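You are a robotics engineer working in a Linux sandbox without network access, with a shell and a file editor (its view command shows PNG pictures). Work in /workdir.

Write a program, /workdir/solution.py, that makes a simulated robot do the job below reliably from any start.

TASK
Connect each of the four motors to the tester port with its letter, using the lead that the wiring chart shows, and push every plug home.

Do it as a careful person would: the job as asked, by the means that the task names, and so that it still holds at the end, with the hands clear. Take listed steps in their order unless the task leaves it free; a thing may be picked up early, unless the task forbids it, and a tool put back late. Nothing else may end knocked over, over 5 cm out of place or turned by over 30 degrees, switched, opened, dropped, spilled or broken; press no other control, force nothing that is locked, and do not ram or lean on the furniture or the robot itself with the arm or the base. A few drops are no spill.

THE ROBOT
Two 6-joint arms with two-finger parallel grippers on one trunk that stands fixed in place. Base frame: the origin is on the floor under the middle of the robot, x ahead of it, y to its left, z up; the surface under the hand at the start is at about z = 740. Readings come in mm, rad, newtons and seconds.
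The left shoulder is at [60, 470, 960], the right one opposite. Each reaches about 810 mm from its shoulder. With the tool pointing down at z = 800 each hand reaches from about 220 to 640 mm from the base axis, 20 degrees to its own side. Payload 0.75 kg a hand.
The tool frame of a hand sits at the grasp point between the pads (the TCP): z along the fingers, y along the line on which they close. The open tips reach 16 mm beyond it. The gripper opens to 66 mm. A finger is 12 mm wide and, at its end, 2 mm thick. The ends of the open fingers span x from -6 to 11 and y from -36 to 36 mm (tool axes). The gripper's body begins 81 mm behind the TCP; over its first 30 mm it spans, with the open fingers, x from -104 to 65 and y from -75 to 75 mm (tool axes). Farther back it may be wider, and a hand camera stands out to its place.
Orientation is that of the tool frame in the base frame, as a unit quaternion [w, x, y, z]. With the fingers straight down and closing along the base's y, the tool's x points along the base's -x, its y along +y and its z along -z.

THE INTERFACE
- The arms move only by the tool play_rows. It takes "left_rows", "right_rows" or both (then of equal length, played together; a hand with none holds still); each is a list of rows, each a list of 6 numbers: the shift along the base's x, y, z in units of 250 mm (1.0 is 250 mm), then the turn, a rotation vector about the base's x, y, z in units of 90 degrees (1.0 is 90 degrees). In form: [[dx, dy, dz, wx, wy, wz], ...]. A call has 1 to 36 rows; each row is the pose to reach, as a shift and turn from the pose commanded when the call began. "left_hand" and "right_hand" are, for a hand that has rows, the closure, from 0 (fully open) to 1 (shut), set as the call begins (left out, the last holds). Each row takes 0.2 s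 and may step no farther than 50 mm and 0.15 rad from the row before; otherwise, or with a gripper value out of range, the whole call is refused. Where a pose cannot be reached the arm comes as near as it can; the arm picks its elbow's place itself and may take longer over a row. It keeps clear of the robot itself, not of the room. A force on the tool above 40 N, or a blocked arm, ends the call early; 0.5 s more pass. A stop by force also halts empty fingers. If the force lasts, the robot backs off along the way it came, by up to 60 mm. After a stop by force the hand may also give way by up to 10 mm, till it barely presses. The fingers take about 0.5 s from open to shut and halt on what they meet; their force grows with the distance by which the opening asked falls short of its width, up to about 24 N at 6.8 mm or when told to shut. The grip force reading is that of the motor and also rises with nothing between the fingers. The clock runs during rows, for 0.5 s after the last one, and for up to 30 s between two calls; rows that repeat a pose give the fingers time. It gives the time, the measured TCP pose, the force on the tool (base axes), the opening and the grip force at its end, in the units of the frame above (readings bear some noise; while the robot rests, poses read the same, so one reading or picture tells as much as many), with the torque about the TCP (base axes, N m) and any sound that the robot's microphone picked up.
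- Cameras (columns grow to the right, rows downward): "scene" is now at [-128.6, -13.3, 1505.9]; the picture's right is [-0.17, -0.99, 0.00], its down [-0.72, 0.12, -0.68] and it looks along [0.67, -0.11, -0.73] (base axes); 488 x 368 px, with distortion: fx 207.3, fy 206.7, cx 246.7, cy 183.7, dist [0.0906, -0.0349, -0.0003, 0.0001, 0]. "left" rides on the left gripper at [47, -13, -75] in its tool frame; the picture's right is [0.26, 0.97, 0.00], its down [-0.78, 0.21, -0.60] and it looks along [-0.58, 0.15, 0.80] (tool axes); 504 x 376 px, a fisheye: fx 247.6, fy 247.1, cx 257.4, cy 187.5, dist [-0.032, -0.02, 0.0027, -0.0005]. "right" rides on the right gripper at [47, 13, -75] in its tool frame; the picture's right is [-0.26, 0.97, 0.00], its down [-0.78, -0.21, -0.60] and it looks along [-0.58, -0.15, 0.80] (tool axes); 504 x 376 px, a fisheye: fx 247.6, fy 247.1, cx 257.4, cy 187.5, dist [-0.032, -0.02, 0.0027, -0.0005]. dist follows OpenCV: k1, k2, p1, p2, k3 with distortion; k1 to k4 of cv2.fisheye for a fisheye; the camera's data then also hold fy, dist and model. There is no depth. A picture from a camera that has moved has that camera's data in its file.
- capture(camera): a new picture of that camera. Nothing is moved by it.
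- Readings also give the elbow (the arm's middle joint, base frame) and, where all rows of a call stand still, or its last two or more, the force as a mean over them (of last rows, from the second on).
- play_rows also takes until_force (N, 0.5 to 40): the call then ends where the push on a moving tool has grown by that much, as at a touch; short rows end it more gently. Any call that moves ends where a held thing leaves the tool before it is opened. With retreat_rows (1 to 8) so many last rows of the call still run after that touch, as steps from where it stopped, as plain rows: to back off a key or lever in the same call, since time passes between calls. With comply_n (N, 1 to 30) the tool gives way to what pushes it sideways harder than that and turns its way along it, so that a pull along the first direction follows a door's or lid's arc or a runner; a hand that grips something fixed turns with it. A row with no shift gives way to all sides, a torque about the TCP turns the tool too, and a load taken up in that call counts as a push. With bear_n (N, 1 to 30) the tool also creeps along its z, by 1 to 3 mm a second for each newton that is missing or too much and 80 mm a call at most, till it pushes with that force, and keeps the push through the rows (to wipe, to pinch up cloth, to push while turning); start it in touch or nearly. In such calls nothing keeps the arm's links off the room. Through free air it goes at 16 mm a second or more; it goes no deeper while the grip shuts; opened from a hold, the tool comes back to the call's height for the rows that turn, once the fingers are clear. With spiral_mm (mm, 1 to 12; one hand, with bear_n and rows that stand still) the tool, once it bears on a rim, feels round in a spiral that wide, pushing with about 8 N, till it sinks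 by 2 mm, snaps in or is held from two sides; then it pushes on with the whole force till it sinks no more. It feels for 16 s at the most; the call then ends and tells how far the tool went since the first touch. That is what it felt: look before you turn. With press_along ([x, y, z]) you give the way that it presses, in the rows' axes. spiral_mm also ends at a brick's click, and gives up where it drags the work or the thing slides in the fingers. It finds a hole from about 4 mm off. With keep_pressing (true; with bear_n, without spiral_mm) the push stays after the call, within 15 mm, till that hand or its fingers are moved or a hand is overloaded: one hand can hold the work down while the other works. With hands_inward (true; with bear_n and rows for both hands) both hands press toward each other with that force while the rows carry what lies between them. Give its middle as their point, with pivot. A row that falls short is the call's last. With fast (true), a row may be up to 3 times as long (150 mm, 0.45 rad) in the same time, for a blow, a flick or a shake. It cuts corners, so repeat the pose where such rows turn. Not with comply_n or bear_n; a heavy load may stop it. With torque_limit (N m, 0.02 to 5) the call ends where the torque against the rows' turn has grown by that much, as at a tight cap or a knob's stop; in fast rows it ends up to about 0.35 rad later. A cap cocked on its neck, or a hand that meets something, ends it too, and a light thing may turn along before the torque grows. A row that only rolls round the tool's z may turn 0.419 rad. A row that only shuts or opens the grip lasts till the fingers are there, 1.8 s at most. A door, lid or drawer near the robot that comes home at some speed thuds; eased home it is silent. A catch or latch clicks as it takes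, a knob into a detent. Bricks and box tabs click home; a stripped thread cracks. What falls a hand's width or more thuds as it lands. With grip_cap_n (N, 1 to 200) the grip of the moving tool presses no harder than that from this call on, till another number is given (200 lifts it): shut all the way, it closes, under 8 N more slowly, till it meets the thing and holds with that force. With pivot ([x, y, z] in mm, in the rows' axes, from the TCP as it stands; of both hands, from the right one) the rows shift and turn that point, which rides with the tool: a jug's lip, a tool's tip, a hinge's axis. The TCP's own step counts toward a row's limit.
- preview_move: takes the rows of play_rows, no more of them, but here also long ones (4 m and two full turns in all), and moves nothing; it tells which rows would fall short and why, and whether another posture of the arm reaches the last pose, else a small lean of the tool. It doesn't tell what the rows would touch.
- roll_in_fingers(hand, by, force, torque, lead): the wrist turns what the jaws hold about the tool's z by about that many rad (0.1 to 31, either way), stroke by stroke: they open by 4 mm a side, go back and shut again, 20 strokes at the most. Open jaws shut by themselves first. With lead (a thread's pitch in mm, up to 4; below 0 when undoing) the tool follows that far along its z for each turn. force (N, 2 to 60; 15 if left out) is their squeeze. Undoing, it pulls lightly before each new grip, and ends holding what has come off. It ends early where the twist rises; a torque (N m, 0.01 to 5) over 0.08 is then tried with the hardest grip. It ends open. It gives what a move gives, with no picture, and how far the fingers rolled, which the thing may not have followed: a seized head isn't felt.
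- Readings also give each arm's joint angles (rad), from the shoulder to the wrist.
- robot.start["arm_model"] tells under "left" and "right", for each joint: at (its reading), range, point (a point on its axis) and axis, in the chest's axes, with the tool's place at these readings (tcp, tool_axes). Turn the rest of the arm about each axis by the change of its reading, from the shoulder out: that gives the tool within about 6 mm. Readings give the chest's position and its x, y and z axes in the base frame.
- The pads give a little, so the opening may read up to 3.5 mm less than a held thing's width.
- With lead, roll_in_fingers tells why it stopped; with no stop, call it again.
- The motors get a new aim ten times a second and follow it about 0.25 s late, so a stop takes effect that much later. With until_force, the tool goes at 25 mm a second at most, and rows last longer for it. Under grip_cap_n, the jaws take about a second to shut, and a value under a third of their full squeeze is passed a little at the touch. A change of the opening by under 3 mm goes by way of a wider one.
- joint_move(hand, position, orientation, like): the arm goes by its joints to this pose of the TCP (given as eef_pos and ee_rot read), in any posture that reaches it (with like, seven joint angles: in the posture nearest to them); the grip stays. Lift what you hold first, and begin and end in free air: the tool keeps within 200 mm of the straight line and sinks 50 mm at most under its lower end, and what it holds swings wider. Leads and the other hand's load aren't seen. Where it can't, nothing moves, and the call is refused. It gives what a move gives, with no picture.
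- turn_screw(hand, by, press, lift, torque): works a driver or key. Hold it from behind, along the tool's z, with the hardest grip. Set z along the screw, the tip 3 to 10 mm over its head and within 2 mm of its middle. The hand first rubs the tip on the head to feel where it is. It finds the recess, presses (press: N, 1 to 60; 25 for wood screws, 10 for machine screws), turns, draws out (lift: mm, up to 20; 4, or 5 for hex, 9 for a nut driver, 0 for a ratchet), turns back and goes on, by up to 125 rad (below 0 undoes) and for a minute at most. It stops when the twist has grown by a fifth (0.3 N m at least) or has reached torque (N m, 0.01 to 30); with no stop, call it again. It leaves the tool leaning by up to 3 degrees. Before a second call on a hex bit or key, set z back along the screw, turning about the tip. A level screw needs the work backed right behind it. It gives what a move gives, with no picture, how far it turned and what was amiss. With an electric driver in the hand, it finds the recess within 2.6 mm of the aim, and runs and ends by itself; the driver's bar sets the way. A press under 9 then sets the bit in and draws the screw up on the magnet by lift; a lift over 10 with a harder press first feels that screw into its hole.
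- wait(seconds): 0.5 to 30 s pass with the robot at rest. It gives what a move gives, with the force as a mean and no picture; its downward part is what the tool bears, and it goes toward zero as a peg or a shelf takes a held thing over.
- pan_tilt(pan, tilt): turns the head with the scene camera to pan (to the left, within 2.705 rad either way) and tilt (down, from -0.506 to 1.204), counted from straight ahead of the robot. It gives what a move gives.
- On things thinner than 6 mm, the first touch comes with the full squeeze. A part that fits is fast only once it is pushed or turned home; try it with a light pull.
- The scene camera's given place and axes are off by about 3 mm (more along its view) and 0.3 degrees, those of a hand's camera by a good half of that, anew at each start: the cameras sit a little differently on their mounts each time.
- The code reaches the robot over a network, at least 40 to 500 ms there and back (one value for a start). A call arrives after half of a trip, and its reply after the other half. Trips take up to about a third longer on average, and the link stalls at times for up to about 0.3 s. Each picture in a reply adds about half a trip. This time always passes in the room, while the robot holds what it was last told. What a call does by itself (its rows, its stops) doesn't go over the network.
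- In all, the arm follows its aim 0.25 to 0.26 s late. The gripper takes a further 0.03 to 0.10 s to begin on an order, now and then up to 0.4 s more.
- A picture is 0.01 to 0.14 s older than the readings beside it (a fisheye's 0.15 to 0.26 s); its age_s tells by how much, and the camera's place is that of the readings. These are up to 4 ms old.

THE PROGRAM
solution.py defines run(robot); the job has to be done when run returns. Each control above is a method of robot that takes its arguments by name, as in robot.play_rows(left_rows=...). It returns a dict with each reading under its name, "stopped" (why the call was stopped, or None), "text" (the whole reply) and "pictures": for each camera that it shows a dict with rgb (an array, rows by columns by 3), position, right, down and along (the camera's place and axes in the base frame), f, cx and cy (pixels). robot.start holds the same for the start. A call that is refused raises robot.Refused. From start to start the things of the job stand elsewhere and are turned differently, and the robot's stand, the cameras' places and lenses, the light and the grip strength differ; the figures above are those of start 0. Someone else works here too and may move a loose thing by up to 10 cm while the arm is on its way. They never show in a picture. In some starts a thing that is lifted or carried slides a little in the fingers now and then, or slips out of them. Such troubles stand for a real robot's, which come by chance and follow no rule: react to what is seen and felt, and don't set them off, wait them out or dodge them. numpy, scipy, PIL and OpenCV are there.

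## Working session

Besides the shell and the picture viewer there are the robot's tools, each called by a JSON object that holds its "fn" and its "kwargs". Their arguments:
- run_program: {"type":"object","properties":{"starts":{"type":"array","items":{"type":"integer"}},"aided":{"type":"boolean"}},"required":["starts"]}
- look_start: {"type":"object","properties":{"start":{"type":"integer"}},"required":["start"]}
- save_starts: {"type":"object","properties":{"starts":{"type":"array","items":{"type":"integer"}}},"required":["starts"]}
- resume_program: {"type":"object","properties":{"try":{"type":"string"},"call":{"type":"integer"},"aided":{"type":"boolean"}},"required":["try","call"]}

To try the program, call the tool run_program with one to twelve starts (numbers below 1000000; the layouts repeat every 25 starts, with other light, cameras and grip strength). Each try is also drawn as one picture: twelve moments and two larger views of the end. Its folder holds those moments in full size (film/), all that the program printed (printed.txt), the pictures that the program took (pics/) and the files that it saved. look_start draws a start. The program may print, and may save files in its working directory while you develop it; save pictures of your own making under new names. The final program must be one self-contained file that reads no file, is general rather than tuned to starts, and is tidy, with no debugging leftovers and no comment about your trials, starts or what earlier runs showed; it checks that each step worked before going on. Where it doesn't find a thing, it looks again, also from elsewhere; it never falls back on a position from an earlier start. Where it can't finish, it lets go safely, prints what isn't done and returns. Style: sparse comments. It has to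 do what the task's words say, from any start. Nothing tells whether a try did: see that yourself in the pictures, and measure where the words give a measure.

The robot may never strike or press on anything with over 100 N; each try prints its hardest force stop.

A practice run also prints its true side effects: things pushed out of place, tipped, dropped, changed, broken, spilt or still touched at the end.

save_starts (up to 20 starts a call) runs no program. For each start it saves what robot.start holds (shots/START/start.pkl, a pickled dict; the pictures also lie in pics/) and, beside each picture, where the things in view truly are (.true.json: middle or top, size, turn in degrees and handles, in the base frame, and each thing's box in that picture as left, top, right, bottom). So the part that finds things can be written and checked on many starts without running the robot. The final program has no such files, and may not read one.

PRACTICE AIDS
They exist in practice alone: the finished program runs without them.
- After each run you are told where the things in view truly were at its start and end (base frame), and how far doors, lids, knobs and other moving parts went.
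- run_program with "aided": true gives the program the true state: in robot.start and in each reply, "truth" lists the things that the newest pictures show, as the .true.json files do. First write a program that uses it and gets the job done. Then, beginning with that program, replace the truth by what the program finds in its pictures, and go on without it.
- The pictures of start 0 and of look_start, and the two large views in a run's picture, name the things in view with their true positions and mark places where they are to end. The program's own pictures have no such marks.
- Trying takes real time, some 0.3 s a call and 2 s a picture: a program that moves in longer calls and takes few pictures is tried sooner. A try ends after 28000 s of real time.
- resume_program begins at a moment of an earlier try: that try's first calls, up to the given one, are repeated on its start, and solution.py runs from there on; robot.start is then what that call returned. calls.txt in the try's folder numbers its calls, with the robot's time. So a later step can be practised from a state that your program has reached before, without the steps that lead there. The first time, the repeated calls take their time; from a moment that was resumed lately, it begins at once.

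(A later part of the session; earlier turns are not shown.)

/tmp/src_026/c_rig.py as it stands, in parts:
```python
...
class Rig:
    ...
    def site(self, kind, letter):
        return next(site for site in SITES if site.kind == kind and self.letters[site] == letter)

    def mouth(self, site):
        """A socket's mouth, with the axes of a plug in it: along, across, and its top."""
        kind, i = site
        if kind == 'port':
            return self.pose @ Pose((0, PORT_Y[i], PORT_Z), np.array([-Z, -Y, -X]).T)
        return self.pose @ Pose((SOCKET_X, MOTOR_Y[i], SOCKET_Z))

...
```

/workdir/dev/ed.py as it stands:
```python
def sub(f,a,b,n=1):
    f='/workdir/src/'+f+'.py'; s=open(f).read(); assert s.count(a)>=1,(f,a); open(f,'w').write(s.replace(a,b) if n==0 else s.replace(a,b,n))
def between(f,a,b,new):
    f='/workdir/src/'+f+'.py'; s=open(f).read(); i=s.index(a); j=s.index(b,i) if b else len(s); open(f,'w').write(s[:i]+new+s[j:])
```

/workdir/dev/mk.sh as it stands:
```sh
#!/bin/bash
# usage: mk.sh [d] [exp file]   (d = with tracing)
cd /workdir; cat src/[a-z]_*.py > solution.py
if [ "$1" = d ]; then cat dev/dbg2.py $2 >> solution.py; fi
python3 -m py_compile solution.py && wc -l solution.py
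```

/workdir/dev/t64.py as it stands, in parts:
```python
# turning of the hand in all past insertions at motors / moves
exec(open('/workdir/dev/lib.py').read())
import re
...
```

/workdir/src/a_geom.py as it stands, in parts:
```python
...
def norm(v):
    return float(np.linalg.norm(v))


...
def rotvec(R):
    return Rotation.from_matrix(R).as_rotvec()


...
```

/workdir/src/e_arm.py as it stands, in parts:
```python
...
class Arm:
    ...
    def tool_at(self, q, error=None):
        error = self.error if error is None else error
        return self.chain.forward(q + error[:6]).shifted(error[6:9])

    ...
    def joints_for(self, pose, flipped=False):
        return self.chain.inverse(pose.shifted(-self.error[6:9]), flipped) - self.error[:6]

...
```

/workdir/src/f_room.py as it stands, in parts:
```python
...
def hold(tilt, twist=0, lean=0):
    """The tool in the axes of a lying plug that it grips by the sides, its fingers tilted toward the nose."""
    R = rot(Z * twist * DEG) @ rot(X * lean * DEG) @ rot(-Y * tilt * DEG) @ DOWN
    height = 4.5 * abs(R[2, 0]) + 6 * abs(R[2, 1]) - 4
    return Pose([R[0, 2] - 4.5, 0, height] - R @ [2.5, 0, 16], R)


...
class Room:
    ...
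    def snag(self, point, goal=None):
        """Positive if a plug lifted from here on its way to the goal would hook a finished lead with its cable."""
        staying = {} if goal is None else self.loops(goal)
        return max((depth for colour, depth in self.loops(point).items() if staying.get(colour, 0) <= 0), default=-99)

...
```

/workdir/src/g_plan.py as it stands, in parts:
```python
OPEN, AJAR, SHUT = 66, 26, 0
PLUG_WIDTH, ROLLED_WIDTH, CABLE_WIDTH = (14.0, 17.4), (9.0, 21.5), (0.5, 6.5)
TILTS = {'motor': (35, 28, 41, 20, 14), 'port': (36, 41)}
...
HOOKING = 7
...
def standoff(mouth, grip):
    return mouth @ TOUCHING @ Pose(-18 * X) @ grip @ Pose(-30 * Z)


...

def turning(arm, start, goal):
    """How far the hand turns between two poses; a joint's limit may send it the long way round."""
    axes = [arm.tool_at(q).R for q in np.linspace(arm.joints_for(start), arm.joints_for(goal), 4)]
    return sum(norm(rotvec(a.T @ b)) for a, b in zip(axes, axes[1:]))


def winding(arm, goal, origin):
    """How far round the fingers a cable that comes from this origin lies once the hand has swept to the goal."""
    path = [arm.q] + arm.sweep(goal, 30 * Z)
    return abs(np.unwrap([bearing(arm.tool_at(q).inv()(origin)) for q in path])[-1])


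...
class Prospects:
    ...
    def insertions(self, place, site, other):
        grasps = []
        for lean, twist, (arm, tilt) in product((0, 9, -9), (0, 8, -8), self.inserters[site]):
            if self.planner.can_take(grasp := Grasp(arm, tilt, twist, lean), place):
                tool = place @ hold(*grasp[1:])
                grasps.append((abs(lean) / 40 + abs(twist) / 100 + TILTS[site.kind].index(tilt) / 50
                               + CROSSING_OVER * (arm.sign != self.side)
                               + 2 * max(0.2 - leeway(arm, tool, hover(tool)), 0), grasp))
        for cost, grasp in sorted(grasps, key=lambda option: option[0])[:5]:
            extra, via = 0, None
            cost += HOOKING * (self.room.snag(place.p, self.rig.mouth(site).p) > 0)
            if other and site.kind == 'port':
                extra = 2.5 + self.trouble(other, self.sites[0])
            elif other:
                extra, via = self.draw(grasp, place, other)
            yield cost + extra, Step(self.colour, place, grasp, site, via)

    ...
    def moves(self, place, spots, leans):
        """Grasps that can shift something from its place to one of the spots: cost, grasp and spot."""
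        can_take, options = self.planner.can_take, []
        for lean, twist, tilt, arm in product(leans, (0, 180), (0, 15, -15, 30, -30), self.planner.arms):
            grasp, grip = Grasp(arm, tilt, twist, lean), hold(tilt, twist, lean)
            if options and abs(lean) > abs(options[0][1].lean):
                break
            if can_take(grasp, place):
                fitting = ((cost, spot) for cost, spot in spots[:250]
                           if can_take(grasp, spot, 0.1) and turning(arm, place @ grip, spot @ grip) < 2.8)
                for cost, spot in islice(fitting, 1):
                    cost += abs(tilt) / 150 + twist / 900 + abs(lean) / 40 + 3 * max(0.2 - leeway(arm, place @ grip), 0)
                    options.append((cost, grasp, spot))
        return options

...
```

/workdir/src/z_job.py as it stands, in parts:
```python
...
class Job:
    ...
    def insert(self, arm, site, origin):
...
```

```bash
cd /workdir && cat src/e_arm.py src/f_room.py
```

```text
# Sections through a finger: place along the tool's z, extent in x, extent outward from the pad.
FINGER = np.array([(16, -2, 7, 0, 2), (-29, -14, 19, 3.5, 15), (-44, -23, 20, 6, 27), (-47, -24, 26, 6, 26),
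                   (-54, -26, 26, 7, 26), (-63, -19, 24, 8, 23), (-81, -22, 16, 7, 30)])
TIP = np.array([7.0, 0, 16])
DOWN = np.diag([-1.0, 1, -1])


def fingers(opening):
    """Both fingers as convex pieces, in the tool's axes."""
    sections = [corners((x0, y0, z), (x1, y1, z))[::2] + Y * opening / 2 for z, x0, x1, y0, y1 in FINGER]
    return [np.vstack(pair) * [1, side, 1] for pair in zip(sections, sections[1:]) for side in (-1, 1)]


def pointing(place, yaw=0, pitch=0):
    return Pose(place, rot(Z * yaw * DEG) @ rot(-Y * pitch * DEG) @ DOWN)


def skirting(aims):
    """The aims after the first, changed so that the wrist passes its straight position within one row."""
    def bent(q, angle):
        return np.r_[q[:4], np.copysign(max(abs(angle), 0.055), angle), q[5]]
    rows = []
    for a, b in zip(aims, aims[1:]):
        if a[4] * b[4] < 0:
            rows += [bent(a, 0.01 * a[4]), bent(a, 0.01 * b[4])]
        rows.append(bent(b, b[4]))
    return rows


class Chain:
    """The kinematics of one arm, with its six moving joints."""
    USED = [0, 1, 3, 4, 5, 6]

    def __init__(self, start, side):
        model = start['arm_model'][side]
        chest = Pose(start['chest position'], np.transpose(start['chest axes']))
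        self.home = np.array(model['at'])[self.USED]
        self.limits = np.array(model['range'])[self.USED]
        self.points = chest(np.array(model['point'])[self.USED])
        self.axes = np.array([unit(chest.R @ a) for a in np.array(model['axis'])[self.USED]])
        self.tool = chest @ Pose(model['tcp'], squared_up(np.transpose(model['tool_axes'])))
        self.wrist = self.tool.inv()(self.points[4])

    def forward(self, q):
        pose = Pose((0, 0, 0))
        for axis, point, turn in zip(self.axes, self.points, q - self.home):
            R = rot(axis * turn)
            pose = pose @ Pose(point - R @ point, R)
        return pose @ self.tool

    def levers(self, q, point):
        """How each joint moves a point of the tool, in mm per rad."""
        here = self.forward(q)(point)
        return np.array([self.forward(q + 1e-4 * d)(point) - here for d in np.eye(6)]) / 1e-4

    def inverse(self, pose, flipped=False):
        a, (shoulder, elbow, wrist) = self.axes, self.points[[1, 2, 4]]
        upper, fore, goal = elbow - shoulder, wrist - elbow, pose(self.wrist) - shoulder
        bend = (goal @ goal - upper @ upper - fore @ fore) / (2 * norm(upper) * norm(fore))
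        now = angle_about(a[2], upper, fore)
        d0 = angle_about(a[0], wrist - shoulder, goal)
        d2 = np.sign(now) * np.arccos(np.clip(bend, -1, 1)) - now
        R0, R2 = rot(a[0] * d0), rot(a[2] * d2)
        d1 = angle_about(a[1], upper + R2 @ fore, R0.T @ goal)
        rest = (R0 @ rot(a[1] * d1) @ R2).T @ pose.R @ self.tool.R.T
        now = angle_about(a[4], a[3], a[5])
        d4 = np.sign(-now if flipped else now) * np.arccos(np.clip(a[3] @ rest @ a[5], -1, 1)) - now
        R4 = rot(a[4] * d4)
        d3 = angle_about(a[3], R4 @ a[5], rest @ a[5])
        d5 = angle_about(a[5], a[4], (rot(a[3] * d3) @ R4).T @ rest @ a[4])
        return (self.home + [d0, d1, d2, d3, d4, d5] + np.pi) % (2 * np.pi) - np.pi

    def margin(self, q, flipping=False):
        """The least room left to a joint limit, a straight elbow or a straight wrist (rad)."""
        room = np.minimum(q - self.limits[:, 0], self.limits[:, 1] - q).min()
        return min(room, q[2] - 0.35, abs(q[4]) - 0.15 + flipping)


class Arm:
    # Unknowns that pictures of the rig reveal: joint offsets, base shift, camera shift and turn.
    DOUBT = np.r_[0.015, 0.02, 0.025, 0.05, 0.05, 0.05, 10, 10, 4, [1.6] * 3, [0.004] * 3]
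    FRICTION = np.array([0.0024, 0.003, 0.005, 0.0025, 0.004, 0.002])
    WEIGHT = np.array([0, 4.1e-5, 2.7e-5, 7e-5, 5e-5, 0])

    def __init__(self, robot, side):
        self.robot, self.side = robot, side
        self.sign = 1 if side == 'left' else -1
        self.chain = Chain(robot.start, side)
        self.error, self.doubt = np.zeros(15), np.diag(self.DOUBT ** 2)
        self.heard_pop = False
        self.note(robot.start)
        self.commanded, self.aim, self.fixed_at = None, self.q, self.q
        self.white, self.tips_found = None, False
        self.mount = self.read.inv() @ View(robot.start['pictures'][side]).read

    def note(self, reply):
        w, x, y, z = reply[self.side + '_ee_rot']
        self.read = Pose(reply[self.side + '_eef_pos'], Rotation.from_quat([x, y, z, w]).as_matrix())
        self.flipped = reply[self.side + '_joint angles'][5] < 0
        self.q = self.chain.inverse(self.read, self.flipped)
        self.force = np.array(reply[self.side + '_contact_force'], float)
        self.opening = reply[self.side + '_opening']
        self.reply = reply
        self.heard_pop |= 'pop' in reply.get('heard', '')

    def tool_at(self, q, error=None):
        error = self.error if error is None else error
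        return self.chain.forward(q + error[:6]).shifted(error[6:9])

    def camera_at(self, q, error=None):
        error = self.error if error is None else error
        return self.tool_at(q, error) @ self.mount.nudged(error[9:])

    @property
    def pose(self):
        return self.tool_at(self.q)

    def joints_for(self, pose, flipped=False):
        return self.chain.inverse(pose.shifted(-self.error[6:9]), flipped) - self.error[:6]

    def look(self, rig):
        view = View(self.robot.capture(camera=self.side)['pictures'][self.side])
        self.read = view.read @ self.mount.inv()
        self.q = self.chain.inverse(self.read, self.flipped)
        view.pose = self.camera_at(self.q)
        view.hide([self.pose(piece) for piece in fingers(self.opening)])
        if not view.balance(rig.mat) and self.white is not None:
            view.white = self.white
        self.white = view.white
        return view

    def find_tips(self, view):
        """Corrects the camera's place on the hand by where the fingertips appear."""
        eye = self.mount.nudged(self.error[9:])
        shape = cv2.GaussianBlur(1 - np.float32(view.silhouette(fingers(self.opening), pose=eye)), (0, 0), 1.2)
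        rim = cv2.GaussianBlur(shape * (1 - shape), (0, 0), 1.5) > 0.01
        tips, seen = [], []
        for tip in (TIP + Y * self.opening / 2, TIP - Y * self.opening / 2):
            uv = view.project(tip, eye)
            low, high = np.int32(uv) - 24, np.int32(uv) + 24
            scores = correlate(np.sqrt(cut(view.grey, low - 14, high + 14)) * 20, cut(shape, low, high),
                               cut(rim, low, high) > 0)
            if best := summit(scores, 0.85):
                tips.append(tip)
                seen.append(uv + best[0])
        if len(tips) < 2:
            return False

        def misses(change):
            return (view.project(tips, self.mount.nudged((self.error + change)[9:])) - seen) / 0.5
        change, self.doubt = robust_fit(misses, np.zeros(15), self.doubt)
        self.error = self.error + change
        view.pose = self.camera_at(self.q)
        return True

    def fix(self, view, rig, rough=False):
        """Corrects the arm's model, and with it the view's pose, by the rig's marks."""
        travel = np.abs(self.q - self.fixed_at)
        doubt = self.doubt + np.diag(np.r_[0.002 ** 2 + 0.008 ** 2 * np.minimum(travel, 1), np.zeros(9)])
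        change, seen = np.zeros(15), []
        for reach, least in ((None, None), (4, 0.8), (2, 0.87)):
            if reach is None:
                seen = rig.search(view, *((45, (-6, -3, 0, 3, 6)) if rough else (12, (0,))))
            else:
                seen = rig.sightings(view, reach, least)
            if len(seen) < (3 + (reach is None) if rough else 1):
                view.pose = self.camera_at(self.q)
                return []
            points = np.array([mark.pose.p for mark, _, _ in seen])
            uv, sigma = np.array([s[1] for s in seen]), np.array([[s[2]] for s in seen])

            def misses(change):
                return (view.project(points, self.camera_at(self.q, self.error + change)) - uv) / sigma
            change, left = robust_fit(misses, change, doubt)
            view.pose = self.camera_at(self.q, self.error + change)
        agreeing = [s[0] for s, miss in zip(seen, misses(change)) if norm(miss) < 4]
        self.error, self.doubt, self.fixed_at = self.error + change, left, self.q
        return agreeing

    def lead(self, q, way=0):
        """How far each joint has to be aimed off its goal, against weight and friction."""
        sag = self.WEIGHT * self.chain.levers(q, (0, 0, -100))[:, 2]
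        return sag + way * (self.FRICTION + 0.6 * np.abs(sag))

    def hop(self, q, way=0):
        """Goes by the joints; this also sets the commanded pose, which rows count from, to a known one."""
        self.aim = q + self.lead(q, way)
        self.commanded = self.chain.forward(self.aim)
        x, y, z, w = Rotation.from_matrix(self.commanded.R).as_quat()
        self.note(self.robot.joint_move(hand=self.side, position=self.commanded.p.tolist(), orientation=[w, x, y, z],
                                        like=np.insert(q, 2, 0).tolist()))

    def sync(self):
        if self.commanded is None:
            with suppress(self.robot.Refused):
                self.hop(self.q)

    def rows(self, aims):
        rows = [np.zeros(6)]
        for q in aims:
            row = self.chain.forward(q).minus(self.commanded)
            if norm(row[3:] - rows[-1][3:]) > np.pi:
                row[3:] -= 2 * np.pi * unit(row[3:])
            rows.append(row)
        return {self.side + '_rows': (np.array(rows[1:]) / np.repeat([250, np.pi / 2], 3)).tolist()}

    def send(self, rows, opening=None, **options):
        if opening is not None:
            options[self.side + '_hand'] = float(np.clip(1 - opening / 66, 0, 1))
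        try:
            self.note(self.robot.play_rows(**rows, **options))
        except self.robot.Refused as refusal:
            self.commanded = None
            raise Mishap(str(refusal)) from refusal
        if self.reply['stopped'] or 'out of reach' in self.reply['text'] or 'bear_n' in options:
            self.commanded = None

    def stay(self, **options):
        self.send({self.side + '_rows': [[0] * 6] * 3}, **options)

    def play(self, aims, opening=None):
        """Plays rows that aim the joints at these angles, as far as the arm can follow them."""
        for i in range(0, len(aims), 26):
            self.send(self.rows(aims[i:i + 26]), opening)
            if self.reply['stopped']:
                raise Mishap(self.reply['stopped'])
            if not self.commanded:
                return self.sync()
            self.aim = aims[i:i + 26][-1]
            self.commanded = self.chain.forward(self.aim)

    def would_reach(self, path):
        self.sync()
        picked = [path[i] for i in np.unique(np.linspace(0, len(path) - 1, 30).astype(int))]
        return 'would fall short' not in self.robot.preview_move(**self.rows(picked))['text']

    def spaced(self, a, b, pace):
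        """Joint angles from a to b, close enough together for rows."""
        move = self.chain.forward(b).minus(self.chain.forward(a))
        count = int(max(norm(move[:3]) / pace, norm(move[3:]) / 0.11, np.abs(b - a).max() / 0.16)) + 1
        if count == 1:
            return [b]
        stops = np.linspace(a, b, count + 1)
        return [q for c, d in zip(stops, stops[1:]) for q in self.spaced(c, d, 1.15 * pace if pace < 38 else pace)]

    def follow(self, path, pace=30, opening=None):
        """Goes through joint angles."""
        self.sync()
        aims, way, last = [self.aim], np.zeros(6), self.q
        for q in [q for a, b in zip([self.q] + path, path) for q in self.spaced(a, b, pace)]:
            moving = np.abs(q - last) > 0.0007
            way, last = np.where(moving, np.sign(q - last), way), np.where(moving, q, last)
            aims += self.spaced(aims[-1], q + self.lead(q, 0.9 * way), 48)
        self.play(skirting(aims), opening)
        if norm(self.pose.p - self.tool_at(path[-1]).p) > 25:
            self.commanded = None
            raise Shortfall(f'the {self.side} hand fell short of its goal')

    def line(self, *goals):
        """Joint angles along straight lines of the tool."""
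        path, start = [], self.pose
        for goal in goals:
            move = goal.minus(start)
            count = int(max(norm(move[:3]) / 30, norm(move[3:]) / 0.1)) + 1
            path += [self.joints_for(start.nudged(move * (i + 1) / count), self.flipped) for i in range(count)]
            start = goal
        return path

    def move(self, *goals, **options):
        self.follow(self.line(*goals), **options)

    def approach(self, goal, run_up, within, step=None):
        """Comes to the goal with every joint in motion, again and again while friction leaves the tool off it."""
        q, trim = self.joints_for(goal, self.flipped), np.zeros(6)
        back = self.joints_for(goal.shifted(run_up), self.flipped) - q
        back = np.sign(back) * np.maximum(np.abs(back), self.FRICTION / within)
        for gain in (0.9, 0.6, 0.5, 0.4, 0.4, 0.3, 0.3, 0.3):
            (step or self.glide)(q + trim, back)
            miss = norm(np.cross(goal.p - self.pose.p, unit(run_up)))
            if miss < within:
                break
            trim += gain * (q - self.q)
        return miss

    def glide(self, q, back):
        self.follow([q + back], 12)
        self.follow([q], 4)

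    def inch(self, q, back):
        """Like glide, but by the joints, which is more exact than rows."""
        try:
            self.hop(q + back, np.sign(back))
            self.hop(q, -0.9 * np.sign(back))
        except self.robot.Refused:
            self.commanded = None
            self.glide(q, back)

    def sweep(self, goal, arch, flipped=False):
        """Joint angles that turn the wrist evenly while the tool follows an arch to the goal."""
        start, end, origin = self.q, self.joints_for(goal, flipped), self.pose.p
        count = int(max(norm(goal.p - origin) / 40, np.abs(end - start).max() / 0.25)) + 2
        path, bend = [], np.zeros(6)
        for t in np.arange(1, count) / count:
            point = origin + t * (goal.p - origin) + np.sin(np.pi * t) * arch
            for _ in range(4):
                q = start + t * (end - start) + bend
                J = self.chain.levers(q, (0, 0, 0))[:3]
                bend[:3] += np.linalg.solve(J @ J.T + 900 * np.eye(3), J @ (point - self.tool_at(q).p))
            path.append(start + t * (end - start) + bend)
        return path + [end]


HOUSING = np.vstack([lattice((-27, -75, -111), (27, 75, -81), 15), lattice((35, -30, -100), (70, 30, -68), 15),
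                     lattice((-104, -30, -150), (-45, 30, -108), 20), lattice((-45, -45, -240), (45, 45, -111), 30)])
FINGER_SKIN = np.array([(x, y, z) for z in [*range(16, -30, -4), *range(-30, -82, -10)]
                        for x0, x1, *ys in [[np.interp(-z, -FINGER[:, 0], column) for column in FINGER.T[1:]]]
                        for x in np.linspace(x0, x1, 4) for y in ys])
DECK = np.array([(-300, -700, 0), (174, 700, 838)])
SLACK = 330


def hold(tilt, twist=0, lean=0):
    """The tool in the axes of a lying plug that it grips by the sides, its fingers tilted toward the nose."""
    R = rot(Z * twist * DEG) @ rot(X * lean * DEG) @ rot(-Y * tilt * DEG) @ DOWN
    height = 4.5 * abs(R[2, 0]) + 6 * abs(R[2, 1]) - 4
    return Pose([R[0, 2] - 4.5, 0, height] - R @ [2.5, 0, 16], R)


def stretch(points):
    """Where to pinch a piece of cable that these points outline, or None if they form no thin line."""
    if len(points) < 7:
        return None
    spread, axes = np.linalg.eigh(np.cov(points[:, :2].T))
    if spread[0] > 6 or spread[1] < 45:
        return None
    return lying(points.mean(0), np.arctan2(axes[1, 1], axes[0, 1])) @ Pose((4.5, 0, -2.5))


def locate_cable(view, colour, expected):
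    grid = expected(lattice((-20, -14, -1), (11, 14, -1), 1))
    found = stretch(grid[view.sample(view.share(colour), view.project(grid)) > 0.5])
    if found and found.R[:, 0] @ expected.R[:, 0] < 0:
        return found @ Pose(-9 * X, rot(np.pi * Z))
    return found


def locate_plug(view, colour, expected):
    found = find_plugs(view, colour, expected.p[:2] - 30, expected.p[:2] + 30)
    if not found or found[0][0] < 0.7:
        return None
    pose, length = fit_plug(view, colour, found[0][1], (5, 5, 1.5, 1, 1, 8))
    pose = pose if length > 30 else found[0][1]
    return lying(pose.p, heading(pose)).shifted(Z * np.clip(pose.p[2] - TABLE - 6, -0.5, 3))


def stand_out(view, colour, home):
    """How far a plug stands out of its socket, as it also does when askew; infinite if it is not seen there."""
    pose, length = fit_plug(view, colour, home, (4, 0.5, 0.5, 2, 2, 2))
    zone = view.silhouette([pose(BODY)]) & view.clear
    if length < 30 or zone.sum() < 40 or view.share(colour)[zone].mean() < 0.4:
        return np.inf
    askew, length = fit_plug(view, colour, home, (4, 2, 1, 2, 4, 9))
    _, pitch, yaw = np.abs(rotvec(home.R.T @ askew.R)) / DEG
    return -home.inv()(pose.p)[0] + 0.25 * max(yaw - 5, pitch - 7, 0) * (length > 55)


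def crowding(view, colour, pose):
    """The area, in square mm, of other leads that seem to lie where the fingers will take a plug."""
    zone = view.silhouette([pose(corners((-14, -13, -5), (7, 13, 6)))]) & view.clear
    others = sum(view.share(other)[zone] for other in LEADS if other != colour)
    return (others > 0.4).sum() * (norm(pose.p - view.pose.p) / view.f[0]) ** 2


def overlying(view, colour, place):
    """The leads that lie on this one near a place: they fill the breaks in its line."""
    grid = lattice(place - [75, 75, 0], place + [75, 75, 0], 0.75).reshape(201, 201, 3)
    shares = {lead: view.sample(view.share(lead) * view.clear, view.project(grid)) for lead in LEADS}
    count, labels = cv2.connectedComponents(np.uint8(shares.pop(colour) > 0.45))
    pieces = [piece for i in range(1, count) if len(piece := np.argwhere(labels == i)) > 40]
    found = set()
    for a, b in combinations(pieces, 2):
        distances, nearest = cKDTree(b).query(a)
        i = distances.argmin()
        across = tuple(np.linspace(a[i], b[nearest[i]], 20).round().astype(int).T)
        found |= {other for other, share in shares.items() if distances[i] < 70 and share[across].mean() > 0.2}
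    return found


def gap(points, pose, low, high):
    """How far the nearest of the points is from a box."""
    local = pose.inv()(points)
    return np.linalg.norm(np.maximum(np.maximum(low - local, local - high), 0), axis=1).min()


class Room:
    """What the hands have to keep clear of."""

    def __init__(self, rig):
        self.rig, self.seated = rig, {}
        boxes = [((-38, -100, 0), (36, 100, PORT_Z)), ((62, -400, 0), (300, 400, 300))]
        for y in MOTOR_Y:
            boxes += [((LABEL_X, y - 25, 0), (23, y + 25, 68)), ((SOCKET_X, y - 11, 30), (0, y + 11, 46)),
                      ((-24, y - 24, 68), (24, y + 24, 94))]
        self.fixed = [(rig.pose, *np.array(box)) for box in boxes] + [(Pose((0, 0, 0)), *DECK)]

    def unplugged(self, colour):
        return 2 - list(self.seated.values()).count(colour)

    def seated_plugs(self):
        return [self.rig.mouth(site) @ SEATED for site in self.seated]

    def loops(self, point):
        """How far a point lies within the loop of each finished lead; negative outside."""
        x, y, _ = self.rig.pose.inv()(point)
        ends = {(colour, kind): (MOTOR_Y if kind == 'motor' else PORT_Y)[i] for (kind, i), colour in self.seated.items()}
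        depths = {}
        for colour in (colour for colour in LEADS if not self.unplugged(colour)):
            motor, port = ends[colour, 'motor'], ends[colour, 'port']
            span, along = abs(motor - port), (y - port) * np.sign(motor - port)
            sag = np.sqrt(max(SLACK ** 2 - span ** 2, 1)) / 2
            depths[colour] = min(x + sag - 20, span - along + 10, unit([span / 2, sag]) @ [x, along] + 10)
        return depths

    def snag(self, point, goal=None):
        """Positive if a plug lifted from here on its way to the goal would hook a finished lead with its cable."""
        staying = {} if goal is None else self.loops(goal)
        return max((depth for colour, depth in self.loops(point).items() if staying.get(colour, 0) <= 0), default=-99)

    def clearance(self, tool, opening, load=None):
        """The room left round a hand, and round the plug that it carries by this hold."""
        skin = FINGER_SKIN + Y * opening / 2
        slim = tool(np.vstack([skin, skin * [1, -1, 1]] + ([load.inv()(np.vstack([NOSE, BODY]))] if load else [])))
        bulky = tool(HOUSING)
        boxes = self.fixed + [(plug, BODY_LOW - [6, 0, 0], BODY_HIGH + [6, 0, 0]) for plug in self.seated_plugs()]
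        return min(bulky[:, 2].min() - TABLE - 4, *(min(gap(slim, *box), gap(bulky, *box) - 4) for box in boxes))


Plug = namedtuple('Plug', 'colour pose score')


class Bench:
    """The loose plugs and the cables on the mat."""
    LOW, HIGH, PITCH = np.array([170.0, -480]), np.array([540.0, 480]), 3.0

    def __init__(self, room, views):
        self.room, self.views, self.found = room, views, {}
        xs, ys = (np.arange(a, b, self.PITCH) for a, b in zip(self.LOW, self.HIGH))
        grid = np.dstack([*np.meshgrid(xs, ys), np.full((len(ys), len(xs)), TABLE + 3)])
        for view in views:
            view.hide([plug(BODY) for plug in room.seated_plugs()])
        uvs = [view.project(grid) for view in views]
        unseen = [~view.sees(grid) for view in views]
        masks = {}
        for colour in LEADS:
            shares = [view.sample(view.share(colour), uv) for view, uv in zip(views, uvs)]
            maps = [share > np.maximum(0.17, cv2.dilate(share, np.ones((3, 3))) / 2) for share in shares]
            near = [cv2.dilate(np.uint8(m), np.ones((5, 5))) > 0 for m in maps]
            masks[colour] = np.any([m & ~u for m, u in zip(maps, unseen)], 0) & np.all(np.logical_or(near, unseen), 0)
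        # Wide patches of colour, such as circuit boards, and what lies behind them are no leads.
        density = cv2.GaussianBlur(np.float32(np.any(list(masks.values()), 0)), (0, 0), 22 / self.PITCH)
        bulk = np.maximum.accumulate(cv2.dilate(np.uint8(density > 0.7), np.ones((17, 17))), 1) > 0
        self.bulk = cKDTree(grid[bulk])
        self.cables = {colour: grid[mask & ~bulk] for colour, mask in masks.items()}
        self.foreign = {colour: cKDTree(np.vstack([self.cables[other] for other in LEADS if other != colour]))
                        for colour in LEADS}

    def plugs(self, colour):
        if colour not in self.found:
            middle = self.room.rig.pose.p[1]
            found = sorted((Plug(colour, pose, score) for view in self.views
                            for score, pose in find_plugs(view, colour, self.LOW, self.HIGH)
                            if score > 0.6 and self.bulk.query(pose.p)[0] > 5 and abs(pose.p[1] - middle) < 400),
                           key=lambda plug: -plug.score)
            distinct = [a for n, a in enumerate(found) if all(norm(a.pose.p - b.pose.p) > 24 for b in found[:n])]
            self.found[colour] = distinct[:self.room.unplugged(colour)]
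        return self.found[colour]

    def on_mat(self, points):
        return points[np.abs(points[:, 1] - self.room.rig.pose.p[1]) < 280]

    def lane(self, colour):
        """How far ahead of the robot a lead lies."""
        points = self.on_mat(self.cables[colour])
        return np.median(points[:, 0]) if len(points) else 0

    def clutter(self, colour, pose, radius):
        """The area, in square mm, of other leads within a radius of a plug's middle."""
        return self.foreign[colour].query_ball_point(pose(-4.5 * X), radius, return_length=True) * self.PITCH ** 2

    def contacts(self, colour):
        """Places on the mat where a lead meets another one that is not yet connected."""
        points, places = self.cables[colour], []
        others = [self.cables[other] for other in LEADS if other != colour and self.room.unplugged(other)]
        meeting = cKDTree(np.vstack(others + [0 * X])).query(points)[0] < 10
        points = self.on_mat(points[meeting])
        while len(points):
            near = np.linalg.norm(points - points[0], axis=1) < 90
            places.append((points[near].min(0) + points[near].max(0)) / 2)
            points = points[~near]
        return places

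    def stretches(self, colour):
        """Places where a lead's cable lies straight and by itself."""
        points, found = self.on_mat(self.cables[colour]), []
        for point in points[::3]:
            pose = stretch(points[np.linalg.norm(points - point, axis=1) < 18])
            if pose and all(norm(pose.p - other.p) > 12 for other in found) and not self.clutter(colour, pose, 17):
                found.append(pose)
        return found
```

```bash
cd /workdir && cat src/c_rig.py; cat dev/dbg2.py; cat dev/sm.py; cat dev/ed.py
```

```text
# The test rig, measured from the middle of the row of ports at bench level.
PORT_Y, PORT_Z = (57.0, 19.0, -19.0, -57.0), 35.0
MOTOR_Y, SOCKET_X, SOCKET_Z = (210.2, 128.0, -128.0, -210.2), -27.3, 37.9
LABEL_X, FLAG_Z = -21.4, 90.0
LETTERS = 'XYZE'
Site = namedtuple('Site', 'kind index')
SITES = [Site(kind, i) for kind in ('motor', 'port') for i in range(4)]
GLYPHS = {
    'X': [(25, -50), (0, -10), (-25, -50), (-47, -50), (-13, 3), (-44, 50), (-22, 50), (0, 15),
          (22, 50), (44, 50), (14, 3), (47, -50)],
    'Y': [(10, -9), (10, -50), (-10, -50), (-10, -9), (-46, 50), (-24, 50), (0, 8), (24, 50), (46, 50)],
    'Z': [(40, -50), (-40, -50), (-40, -35), (14, 34), (-35, 34), (-35, 50), (37, 50), (37, 35),
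          (-17, -34), (40, -34)],
    'E': [(-39, -50), (-39, 50), (40, 50), (40, 34), (-18, 34), (-18, 9), (36, 9), (36, -8),
          (-18, -8), (-18, -34), (43, -34), (43, -50)]}
TEXELS = 8


def rectangle(width, height):
    return np.array([(-width, -height), (width, -height), (width, height), (-width, height)]) / 2


def pattern(ground, *outlines):
    """A texture, 40 mm square, whose shade flips inside each of the nested outlines."""
    side = 40 * TEXELS + 1
    image = np.full((4 * side, 4 * side), 255 * ground, np.uint8)
    for i, outline in enumerate(outlines):
        cv2.fillPoly(image, [np.int32((outline + 20) * TEXELS * 4 + 2)], 255 * ((ground + i + 1) % 2))
    return cv2.resize(image, (side, side), interpolation=cv2.INTER_AREA).astype(np.float32) / 255


def glyph(letter, width, height):
    return np.array(GLYPHS[letter]) * [width / 100, height / 100]


def distinctness(scores):
    second, best = np.sort(scores)[-2:]
    return min(best - second, best - 0.6)


def assign(scores):
    """One letter for each row of scores, or none if the reading is in doubt."""
    rows, columns = linear_sum_assignment(scores, maximize=True)
    sure = sum(np.argmax(scores[i]) == j and distinctness(scores[i]) > 0.1 for i, j in zip(rows, columns))
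    return [LETTERS[j] for j in columns] if sure == len(rows) else []


class Mark:
    """A flat light-and-dark pattern on the rig."""

    def __init__(self, kind, index, pose, size, texture):
        self.kind, self.index, self.pose, self.size, self.texture = kind, index, pose, size, texture

    def expect(self, view):
        """Where and how the mark should appear: box corners, picture and mask."""
        eye = self.pose.inv() @ view.pose
        if eye.p[2] < 0.2 * norm(eye.p) or -eye.p @ eye.R[:, 2] < 0.5 * norm(eye.p):
            return None
        uv = view.project(self.pose(np.c_[rectangle(*self.size), np.zeros(4)]))
        low = np.maximum(uv.min(0).astype(int) - 3, 0)
        high = np.minimum(uv.max(0).astype(int) + 5, view.size)
        if min(high - low) < 10:
            return None
        box = np.s_[low[1]:high[1], low[0]:high[0]]
        d = view.rays[box] @ eye.R.T
        slope = (d[..., :2] / np.maximum(-d[..., 2:], 1e-3)).astype(np.float32)
        place = (eye.p[:2] + slope * eye.p[2]).astype(np.float32)
        fine = (cv2.resize(place, None, fx=4, fy=4) + 20) * TEXELS
        image = cv2.remap(self.texture, fine, None, cv2.INTER_LINEAR, borderMode=cv2.BORDER_REPLICATE)
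        image = cv2.GaussianBlur(cv2.resize(image, place.shape[1::-1], interpolation=cv2.INTER_AREA), (0, 0), 1)
        mask = (np.abs(place) < np.array(self.size) / 2).all(2)
        if self.kind == 'foot label':
            mask &= place[..., 1] - 6 * slope[..., 1] < 12
        whole = mask.sum()
        mask &= view.clear[box] & ~view.leads()[box]
        if mask.sum() < max(40, min(0.5 * whole, 600)) or image[mask].std() < 0.15:
            return None
        return low, high, image, mask

    def scores(self, view, reach):
        expected = self.expect(view)
        if expected is None:
            return None
        low, high, image, mask = expected
        return correlate(cut(view.grey, low - reach, high + reach), image, mask)

    def spot(self, view, reach, least):
        """The mark's middle in the picture and its uncertainty, or None."""
        scores = self.scores(view, reach)
        best = None if scores is None else summit(scores, least)
        return best and (view.project(self.pose.p) + best[0], 0.15 + 4 * (1 - best[1]))


class Rig:
    LEVEL = np.array([-Y, X, Z]).T
    UPRIGHT = np.array([-Y, Z, -X]).T

    def __init__(self, pose):
        self.pose = pose
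        self.letters, self.evidence = {}, {site: np.zeros(4) for site in SITES}
        hole = rectangle(13.8, 6.8)
        port, socket = pattern(0, rectangle(23, 17), hole), pattern(1, hole)
        self.marks = []
        for i in range(4):
            self.add('port', i, (0, PORT_Y[i], PORT_Z), self.LEVEL, (30, 24), port)
            self.add('socket', i, (SOCKET_X, MOTOR_Y[i], SOCKET_Z), self.UPRIGHT, (20.5, 14.5), socket)
        self.mat = pose([(x, y, 0) for x in range(-300, -45, 8) for y in range(-330, 290, 8)])

    def add(self, kind, index, place, axes, size, texture):
        self.marks.append(Mark(kind, index, self.pose @ Pose(place, axes), size, texture))

    def lettering(self, site, letter):
        """The marks that this letter would make at a port or a motor."""
        kind, i = site
        if kind == 'port':
            specs = [('port letter', (-25.4, PORT_Y[i], PORT_Z), self.LEVEL, (28, 24), 0, (19.6, 20))]
        else:
            specs = [('head label', (LABEL_X, MOTOR_Y[i], 57), self.UPRIGHT, (18.5, 17), 1, (13.5, 14.2)),
                     ('foot label', (LABEL_X, MOTOR_Y[i], 16), self.UPRIGHT, (23, 18), 1, (14.5, 15.2))]
        return [Mark(name, i, self.pose @ Pose(place, axes), size, pattern(ground, glyph(letter, *type_size)))
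                for name, place, axes, size, ground, type_size in specs]

    def read(self, view):
        """Reads the letters in view; returns whether all are known."""
        for site in SITES:
            for marks in zip(*(self.lettering(site, letter) for letter in LETTERS)):
                maps = [mark.scores(view, 2) for mark in marks]
                if all(m is not None for m in maps):
                    self.evidence[site] = max(self.evidence[site], np.max(maps, (1, 2)), key=distinctness)
        for sites in (SITES[:4], SITES[4:]):
            if sites[0] not in self.letters:
                for site, letter in zip(sites, assign([self.evidence[site] for site in sites])):
                    self.name(site, letter)
        return len(self.letters) == len(SITES)

    def name(self, site, letter):
        self.letters[site] = letter
        self.marks += self.lettering(site, letter)

    def site(self, kind, letter):
        return next(site for site in SITES if site.kind == kind and self.letters[site] == letter)

    def mouth(self, site):
        """A socket's mouth, with the axes of a plug in it: along, across, and its top."""
        kind, i = site
        if kind == 'port':
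            return self.pose @ Pose((0, PORT_Y[i], PORT_Z), np.array([-Z, -Y, -X]).T)
        return self.pose @ Pose((SOCKET_X, MOTOR_Y[i], SOCKET_Z))

    def search(self, view, reach, rolls):
        """Matches all marks together, for a camera whose pose is only roughly known."""
        start, best = view.pose, (0, [])
        for roll in rolls:
            view.pose = start @ Pose((0, 0, 0), rot(Z * roll * DEG))
            maps = [(m, np.maximum(s, 0) ** 3) for m in self.marks if (s := m.scores(view, reach)) is not None]
            if not maps:
                continue
            total = cv2.GaussianBlur(sum(cv2.dilate(s, np.ones((5, 5))) for _, s in maps), (0, 0), 1)
            if total.max() > best[0]:
                low = np.array(cv2.minMaxLoc(total)[3]) - 4
                peaks = [(m, cv2.minMaxLoc(cut(s, low, low + 9))) for m, s in maps]
                best = total.max(), [(m, view.project(m.pose.p) + low + peak[3] - reach, 1.5)
                                     for m, peak in peaks if peak[1] > 0.65 ** 3]
        view.pose = start
        return best[1]

    def sightings(self, view, reach, least):
        return [(m, *seen) for m in self.marks if (seen := m.spot(view, reach, least))]


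def find_rig(view):
    """The rig's pose from the orange flags on its motors, or None."""
    pitch = 3.0
    xs, ys = np.arange(380, 700, pitch), np.arange(-520, 520, pitch)
    grid = np.dstack([*np.meshgrid(xs, ys), np.full((len(ys), len(xs)), TABLE + FLAG_Z)])
    orange = cv2.GaussianBlur(view.sample(view.share('orange'), view.project(grid)), (0, 0), 6 / pitch)
    peaks = (orange == cv2.dilate(orange, np.ones((11, 11)))) & (orange > 0.12)
    flags, best = grid[peaks][np.argsort(-orange[peaks])[:10], :2], (np.inf, None)
    for four in combinations(sorted(flags, key=lambda flag: -flag[1]), 4):
        middle = np.mean(four, 0)
        along = unit(np.array(MOTOR_Y) @ (four - middle))
        miss = np.abs(four - middle - np.outer(MOTOR_Y, along)).max()
        if miss < min(12, best[0]):
            best = miss, Pose((*middle, TABLE), rot(Z * np.arctan2(-along[0], along[1])))
    return best[1]


def read_chart(view, rig):
    """For each coloured bar of the chart in view, how well each letter fits the motor's box at its left end."""
    board = rig.pose @ Pose((172, 0, 133), rot(Y * 30 * DEG) @ Rig.UPRIGHT)
    across, up = np.meshgrid(np.arange(-380, 200), np.arange(200, -200, -1))
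    uv = view.project(board(np.dstack([across, up, 0 * up])))
    clear = view.sample(view.clear, uv) > 0.99
    bars = {}
    for colour in LEADS:
        mask = np.uint8((view.sample(view.share(colour), uv) > 0.5) & clear)
        count, labels, stats, _ = cv2.connectedComponentsWithStats(cv2.morphologyEx(mask, cv2.MORPH_OPEN, np.ones((5, 9))))
        long = [i for i in range(1, count) if stats[i, 2] > 36 and 6 < stats[i, 4] / stats[i, 2] < 22]
        if long:
            rows, columns = np.nonzero(labels == min(long, key=lambda i: stats[i, 0]))
            slope = np.polyfit(columns, rows, 1)
            left = np.percentile(columns, 1)
            bars[colour] = np.array([left, np.polyval(slope, left)]), slope[0]
    if len(bars) < 3:
        return {}
    ends = np.array(sorted((end for end, _ in bars.values()), key=lambda end: end[1]))
    row = min(np.diff(ends, axis=0), key=norm) / 63
    along = unit([1, np.median([slope for _, slope in bars.values()])]) * norm(row)
    grey, scores = view.sample(view.grey, uv), {}
    letters = [cv2.GaussianBlur(pattern(0, glyph(letter, 16.5, 18.5)), (0, 0), 1.3 * TEXELS)
               [::-TEXELS, ::TEXELS][6:-6, 8:-8] for letter in LETTERS]
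    for colour, (end, _) in bars.items():
        warp = np.c_[along, row, end - 39 * along - 28 * row]
        box = cv2.warpAffine(grey, warp, (41, 41), flags=cv2.WARP_INVERSE_MAP | cv2.INTER_LINEAR)
        scores[colour] = np.array([correlate(box, letter, letter > -1).max() for letter in letters])
    return scores




# ---- development tracing ----
import pickle, time, traceback, sys, types
np.set_printoptions(suppress=True, linewidth=190, precision=1)
LOG = []
class Spy:
    def __init__(s, robot):
        s._r = robot; s.start = robot.start; s.Refused = robot.Refused; s.truth = robot.start.get('truth'); s.n = 0; s.t = 0
        LOG.append(('start', {}, robot.start))
    def __getattr__(s, name):
        def call(**kw):
            try: r = getattr(s._r, name)(**kw); s.n += 1
            except s.Refused as e: say('  ! REFUSED', name, str(e)[:100]); raise
            if r.get('truth') is not None: s.truth = r['truth']
            s.t = r.get('time_s', s.t)
            LOG.append((name, kw, r))
            known = ('time_s', 'left_', 'right_', 'chest', 'head pan', 'left joints', 'right joints', 'taken', 'stops so')
            ex = [l[:200] for l in r.get('text', '').split('\n') if l and not l.startswith(known)]
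            if ex and not (name == 'preview_move' and 'short' not in ex[0]): say('  !', name, ex)
            return r
        return call
SPY = None
TRACE = open('trace.txt', 'w')
_print = print
def say(*a): _print(f'[{SPY.n} {SPY.t:.0f}s]', *a, file=TRACE, flush=True)
def print(*a): say('>>', *a)
def hd(p): return np.r_[p.p, heading(p) / DEG].round().astype(int).tolist()
def tp(colour): return [(*map(int, t['centre']), int((t['yaw'] + 270) % 360 - 180), t['tilt']) for t in SPY.truth or [] if t['name'] == colour + ' motor plug']
def df(a, b):
    d = (b.inv() @ a).minus(Pose((0, 0, 0))); return np.r_[d[:3], d[3:] / DEG]
VIEWS = []
def wrap(owner, name, after=None, before=None):
    f = owner[name] if isinstance(owner, dict) else getattr(owner, name)
    def g(*a, **k):
        pre = before(*a, **k) if before else None
        r = f(*a, **k)
        if after: after(r, pre, *a, **k)
        return r
    owner.__setitem__(name, g) if isinstance(owner, dict) else setattr(owner, name, g)
G = globals()
def _fix(r, pre, arm, view, rig, **k):
    d = arm.pose.minus(pre); say('  fix', arm.side, len(r), np.r_[d[:3], d[3:] / DEG])
    VIEWS.append((len(LOG) - 1, arm.side, view.pose.p, view.pose.R, arm.pose.p, arm.pose.R, arm.opening, view.white))
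wrap(Arm, 'fix', _fix, lambda arm, *a, **k: arm.pose)
wrap(Arm, 'find_tips', lambda r, pre, arm, v: say('  tips', r, arm.error[9:12]))
def _ap(r, pre, arm, g, run_up, w, *a):
    q = arm.joints_for(g); u = unit(run_up); out = []
    for name, kw, rep in LOG[pre + 2::2]:
        a = Arm.__new__(Arm); a.heard_pop = False; a.side, a.chain, a.error = arm.side, arm.chain, arm.error; a.note(rep); m = a.pose.p - g.p
        out.append(round(norm(m - u * (m @ u)), 1))
    say('  approach', out, arm.pose.p - g.p, 'F', arm.force)
wrap(Arm, 'approach', _ap, lambda *a: SPY.n)
wrap(Arm, 'stay', lambda r, pre, arm, **k: say('  stay', {a: b for a, b in k.items() if a != 'press_along'}, 'opening', arm.opening, 'moved', arm.pose.p - pre.p), lambda arm, **k: arm.pose)
wrap(G, 'find_rig', lambda r, pre, v: say('rig', r and hd(r)))
wrap(G, 'fit_plug', lambda r, pre, v, c, prior, sp, *a, **k: sp[1] > 0.6 and sp[5] != 9 and say('  fit', r[1], df(r[0], prior), 'at', r[0].p, tp(c)))
wrap(G, 'crowding', lambda r, pre, v, c, p: norm(p.p - v.pose.p) < 190 and say('  crowding', int(r)))
wrap(G, 'stand_out', lambda r, pre, v, c, h: say('  out', c, h.p.round(), round(r, 1), tp(c)))
wrap(G, 'overlying', lambda r, pre, v, c, p: say('  over', c, p.round(), r))
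def _bench(r, pre, b, c):
    if not pre: say('  bench', c, [(round(float(p.score), 2), hd(p.pose)) for p in r], tp(c))
wrap(Bench, 'plugs', _bench, lambda b, c: c in b.found)
def _att(job, step):
    keep(job)
    say('STEP', step.colour, 'CABLE' * step.by_cable, hd(step.place), step.grasp.arm.side, step.grasp[1:], step.site and job.name(step.site), step.spot and hd(step.spot))
wrap(Job, 'attempt', None, _att)
_m = sys.modules['solmod'] = types.ModuleType('solmod')
for _k, _c in list(G.items()):
    if isinstance(_c, type) and _c.__module__ == __name__: _c.__module__ = 'solmod'; setattr(_m, _k, _c)
SAVED = {}
def keep(job):
    SAVED[SPY.n] = pickle.dumps(dict(arms=[{k: v for k, v in a.__dict__.items() if k != 'robot'} for a in job.arms], rig=job.rig.pose, letters=job.rig.letters,
                                     seated=job.room.seated, wiring=job.planner.wiring))
_run = run
def run(robot):
    global SPY
    SPY = Spy(robot); t0 = time.process_time()
    try:
        _run(SPY)
    except Exception:
        say(traceback.format_exc()); _print('CRASH')
    finally:
        say('END cpu', round(time.process_time() - t0))
        pickle.dump(LOG, open('log.pkl', 'wb')); pickle.dump(SAVED, open('state.pkl', 'wb')); pickle.dump(VIEWS, open('views.pkl', 'wb'))
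import re,sys,glob
# compact story of each try
for pat in sys.argv[1:]:
  for d in sorted(glob.glob(f'/workdir/runs/{pat}*'),key=lambda d:int(d.split('start')[1])):
    out=[]; last=''
    for l in open(d+'/trace.txt'):
        m=re.match(r'\[(\d+) (\d+)s\] (.*)',l)
        if not m:
            if 'Error' in l: out.append(l.strip())
            continue
        n,t,x=m.groups(); x=x.strip()
        if x.startswith('STEP'):
            k=re.match(r'STEP (\w)\w+ (\w*) *\[.*?\] (\w)\w+ \(.*?\) (\w+ ?\w?)',x)
            out.append(f"\n  {n}:{k[1]}{k[3].upper()} {k[2]}{'move' if k[4].startswith('None') else k[4]}")
        elif 'since the first touch' in x: out.append('+' if 'snap' in x else 'PUSH' if last.startswith('stay') else 'MISS')
        elif x.startswith('>>') and 'chart' not in x and not re.match(r'>> (motor|port) .: \w+ lead',x): out.append(f'<{n} {x[3:110]}>')
        elif x.startswith('!') and 'preview' not in x and 'out of reach' not in x: out.append(f'!{n} {x[2:90]}')
        elif x.startswith('END'): out.append(f'\n  END {t}s')
        last=x
    s=' '.join(out); s=re.sub(r'(\+|move) \n ',r'\1',s)
    print(d.split('/')[-1],s)
def sub(f,a,b,n=1):
    f='/workdir/src/'+f+'.py'; s=open(f).read(); assert s.count(a)>=1,(f,a); open(f,'w').write(s.replace(a,b) if n==0 else s.replace(a,b,n))
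def between(f,a,b,new):
    f='/workdir/src/'+f+'.py'; s=open(f).read(); i=s.index(a); j=s.index(b,i) if b else len(s); open(f,'w').write(s[:i]+new+s[j:])
```

```bash
cd /workdir && cat > /tmp/e1.py <<'EOF'
import sys; sys.path.insert(0,'/workdir/dev')
from ed import *
sub('g_plan', """            cost += HOOKING * (self.room.snag(place.p, self.rig.mouth(site).p) > 0)
            if other and site.kind == 'port':""", """            cost += HOOKING * (self.room.snag(place.p, mouth.p) > 0)
            if site.kind == 'motor' and long_way(grasp.arm, place @ hold(*grasp[1:]), standoff(mouth, hold(grasp.tilt))):
                cost += 2.5
            if other and site.kind == 'port':""")
sub('g_plan', """        grasps = []
        for lean, twist, (arm, tilt)""", """        grasps, mouth = [], self.rig.mouth(site)
        for lean, twist, (arm, tilt)""")
between('g_plan', "def turning(", "def winding(", '''def long_way(arm, start, goal):
    """Whether the hand makes nearly half a turn or more between two poses, which winds a cable round it."""
    axes = [arm.tool_at(q).R for q in np.linspace(arm.joints_for(start), arm.joints_for(goal), 4)]
    return sum(norm(rotvec(a.T @ b)) for a, b in zip(axes, axes[1:])) > 2.8


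''')
sub('g_plan', "and turning(arm, place @ grip, spot @ grip) < 2.8)", "and not long_way(arm, place @ grip, spot @ grip))")
sub('g_plan', "PLUG_WIDTH, ROLLED_WIDTH, CABLE_WIDTH = (14.0, 17.4)", "PLUG_WIDTH, ROLLED_WIDTH, CABLE_WIDTH = (14.6, 17.4)")
EOF
python3 /tmp/e1.py && grep -h "stay {'opening': 0}" runs/047_*/trace.txt runs/056_*/trace.txt | sed 's/.*opening \([0-9.]*\) moved.*/\1/' | sort -n | uniq -c | tr '\n' ';'; dev/mk.sh d
```

```text
      2 0.0;      2 1.9;      1 2.1;      1 2.3;      1 2.7;      2 10.9;      1 13.9;      1 14.1;     25 15.8;     28 15.9;     29 16.0;     25 16.1;      5 16.2;      4 16.3;      1 16.4;      2 16.5;      1 16.8;      1 16.9;      1 17.6;      1 17.8;      1 17.9;      1 19.1;      1 19.3;      1 19.5;1850 solution.py
```

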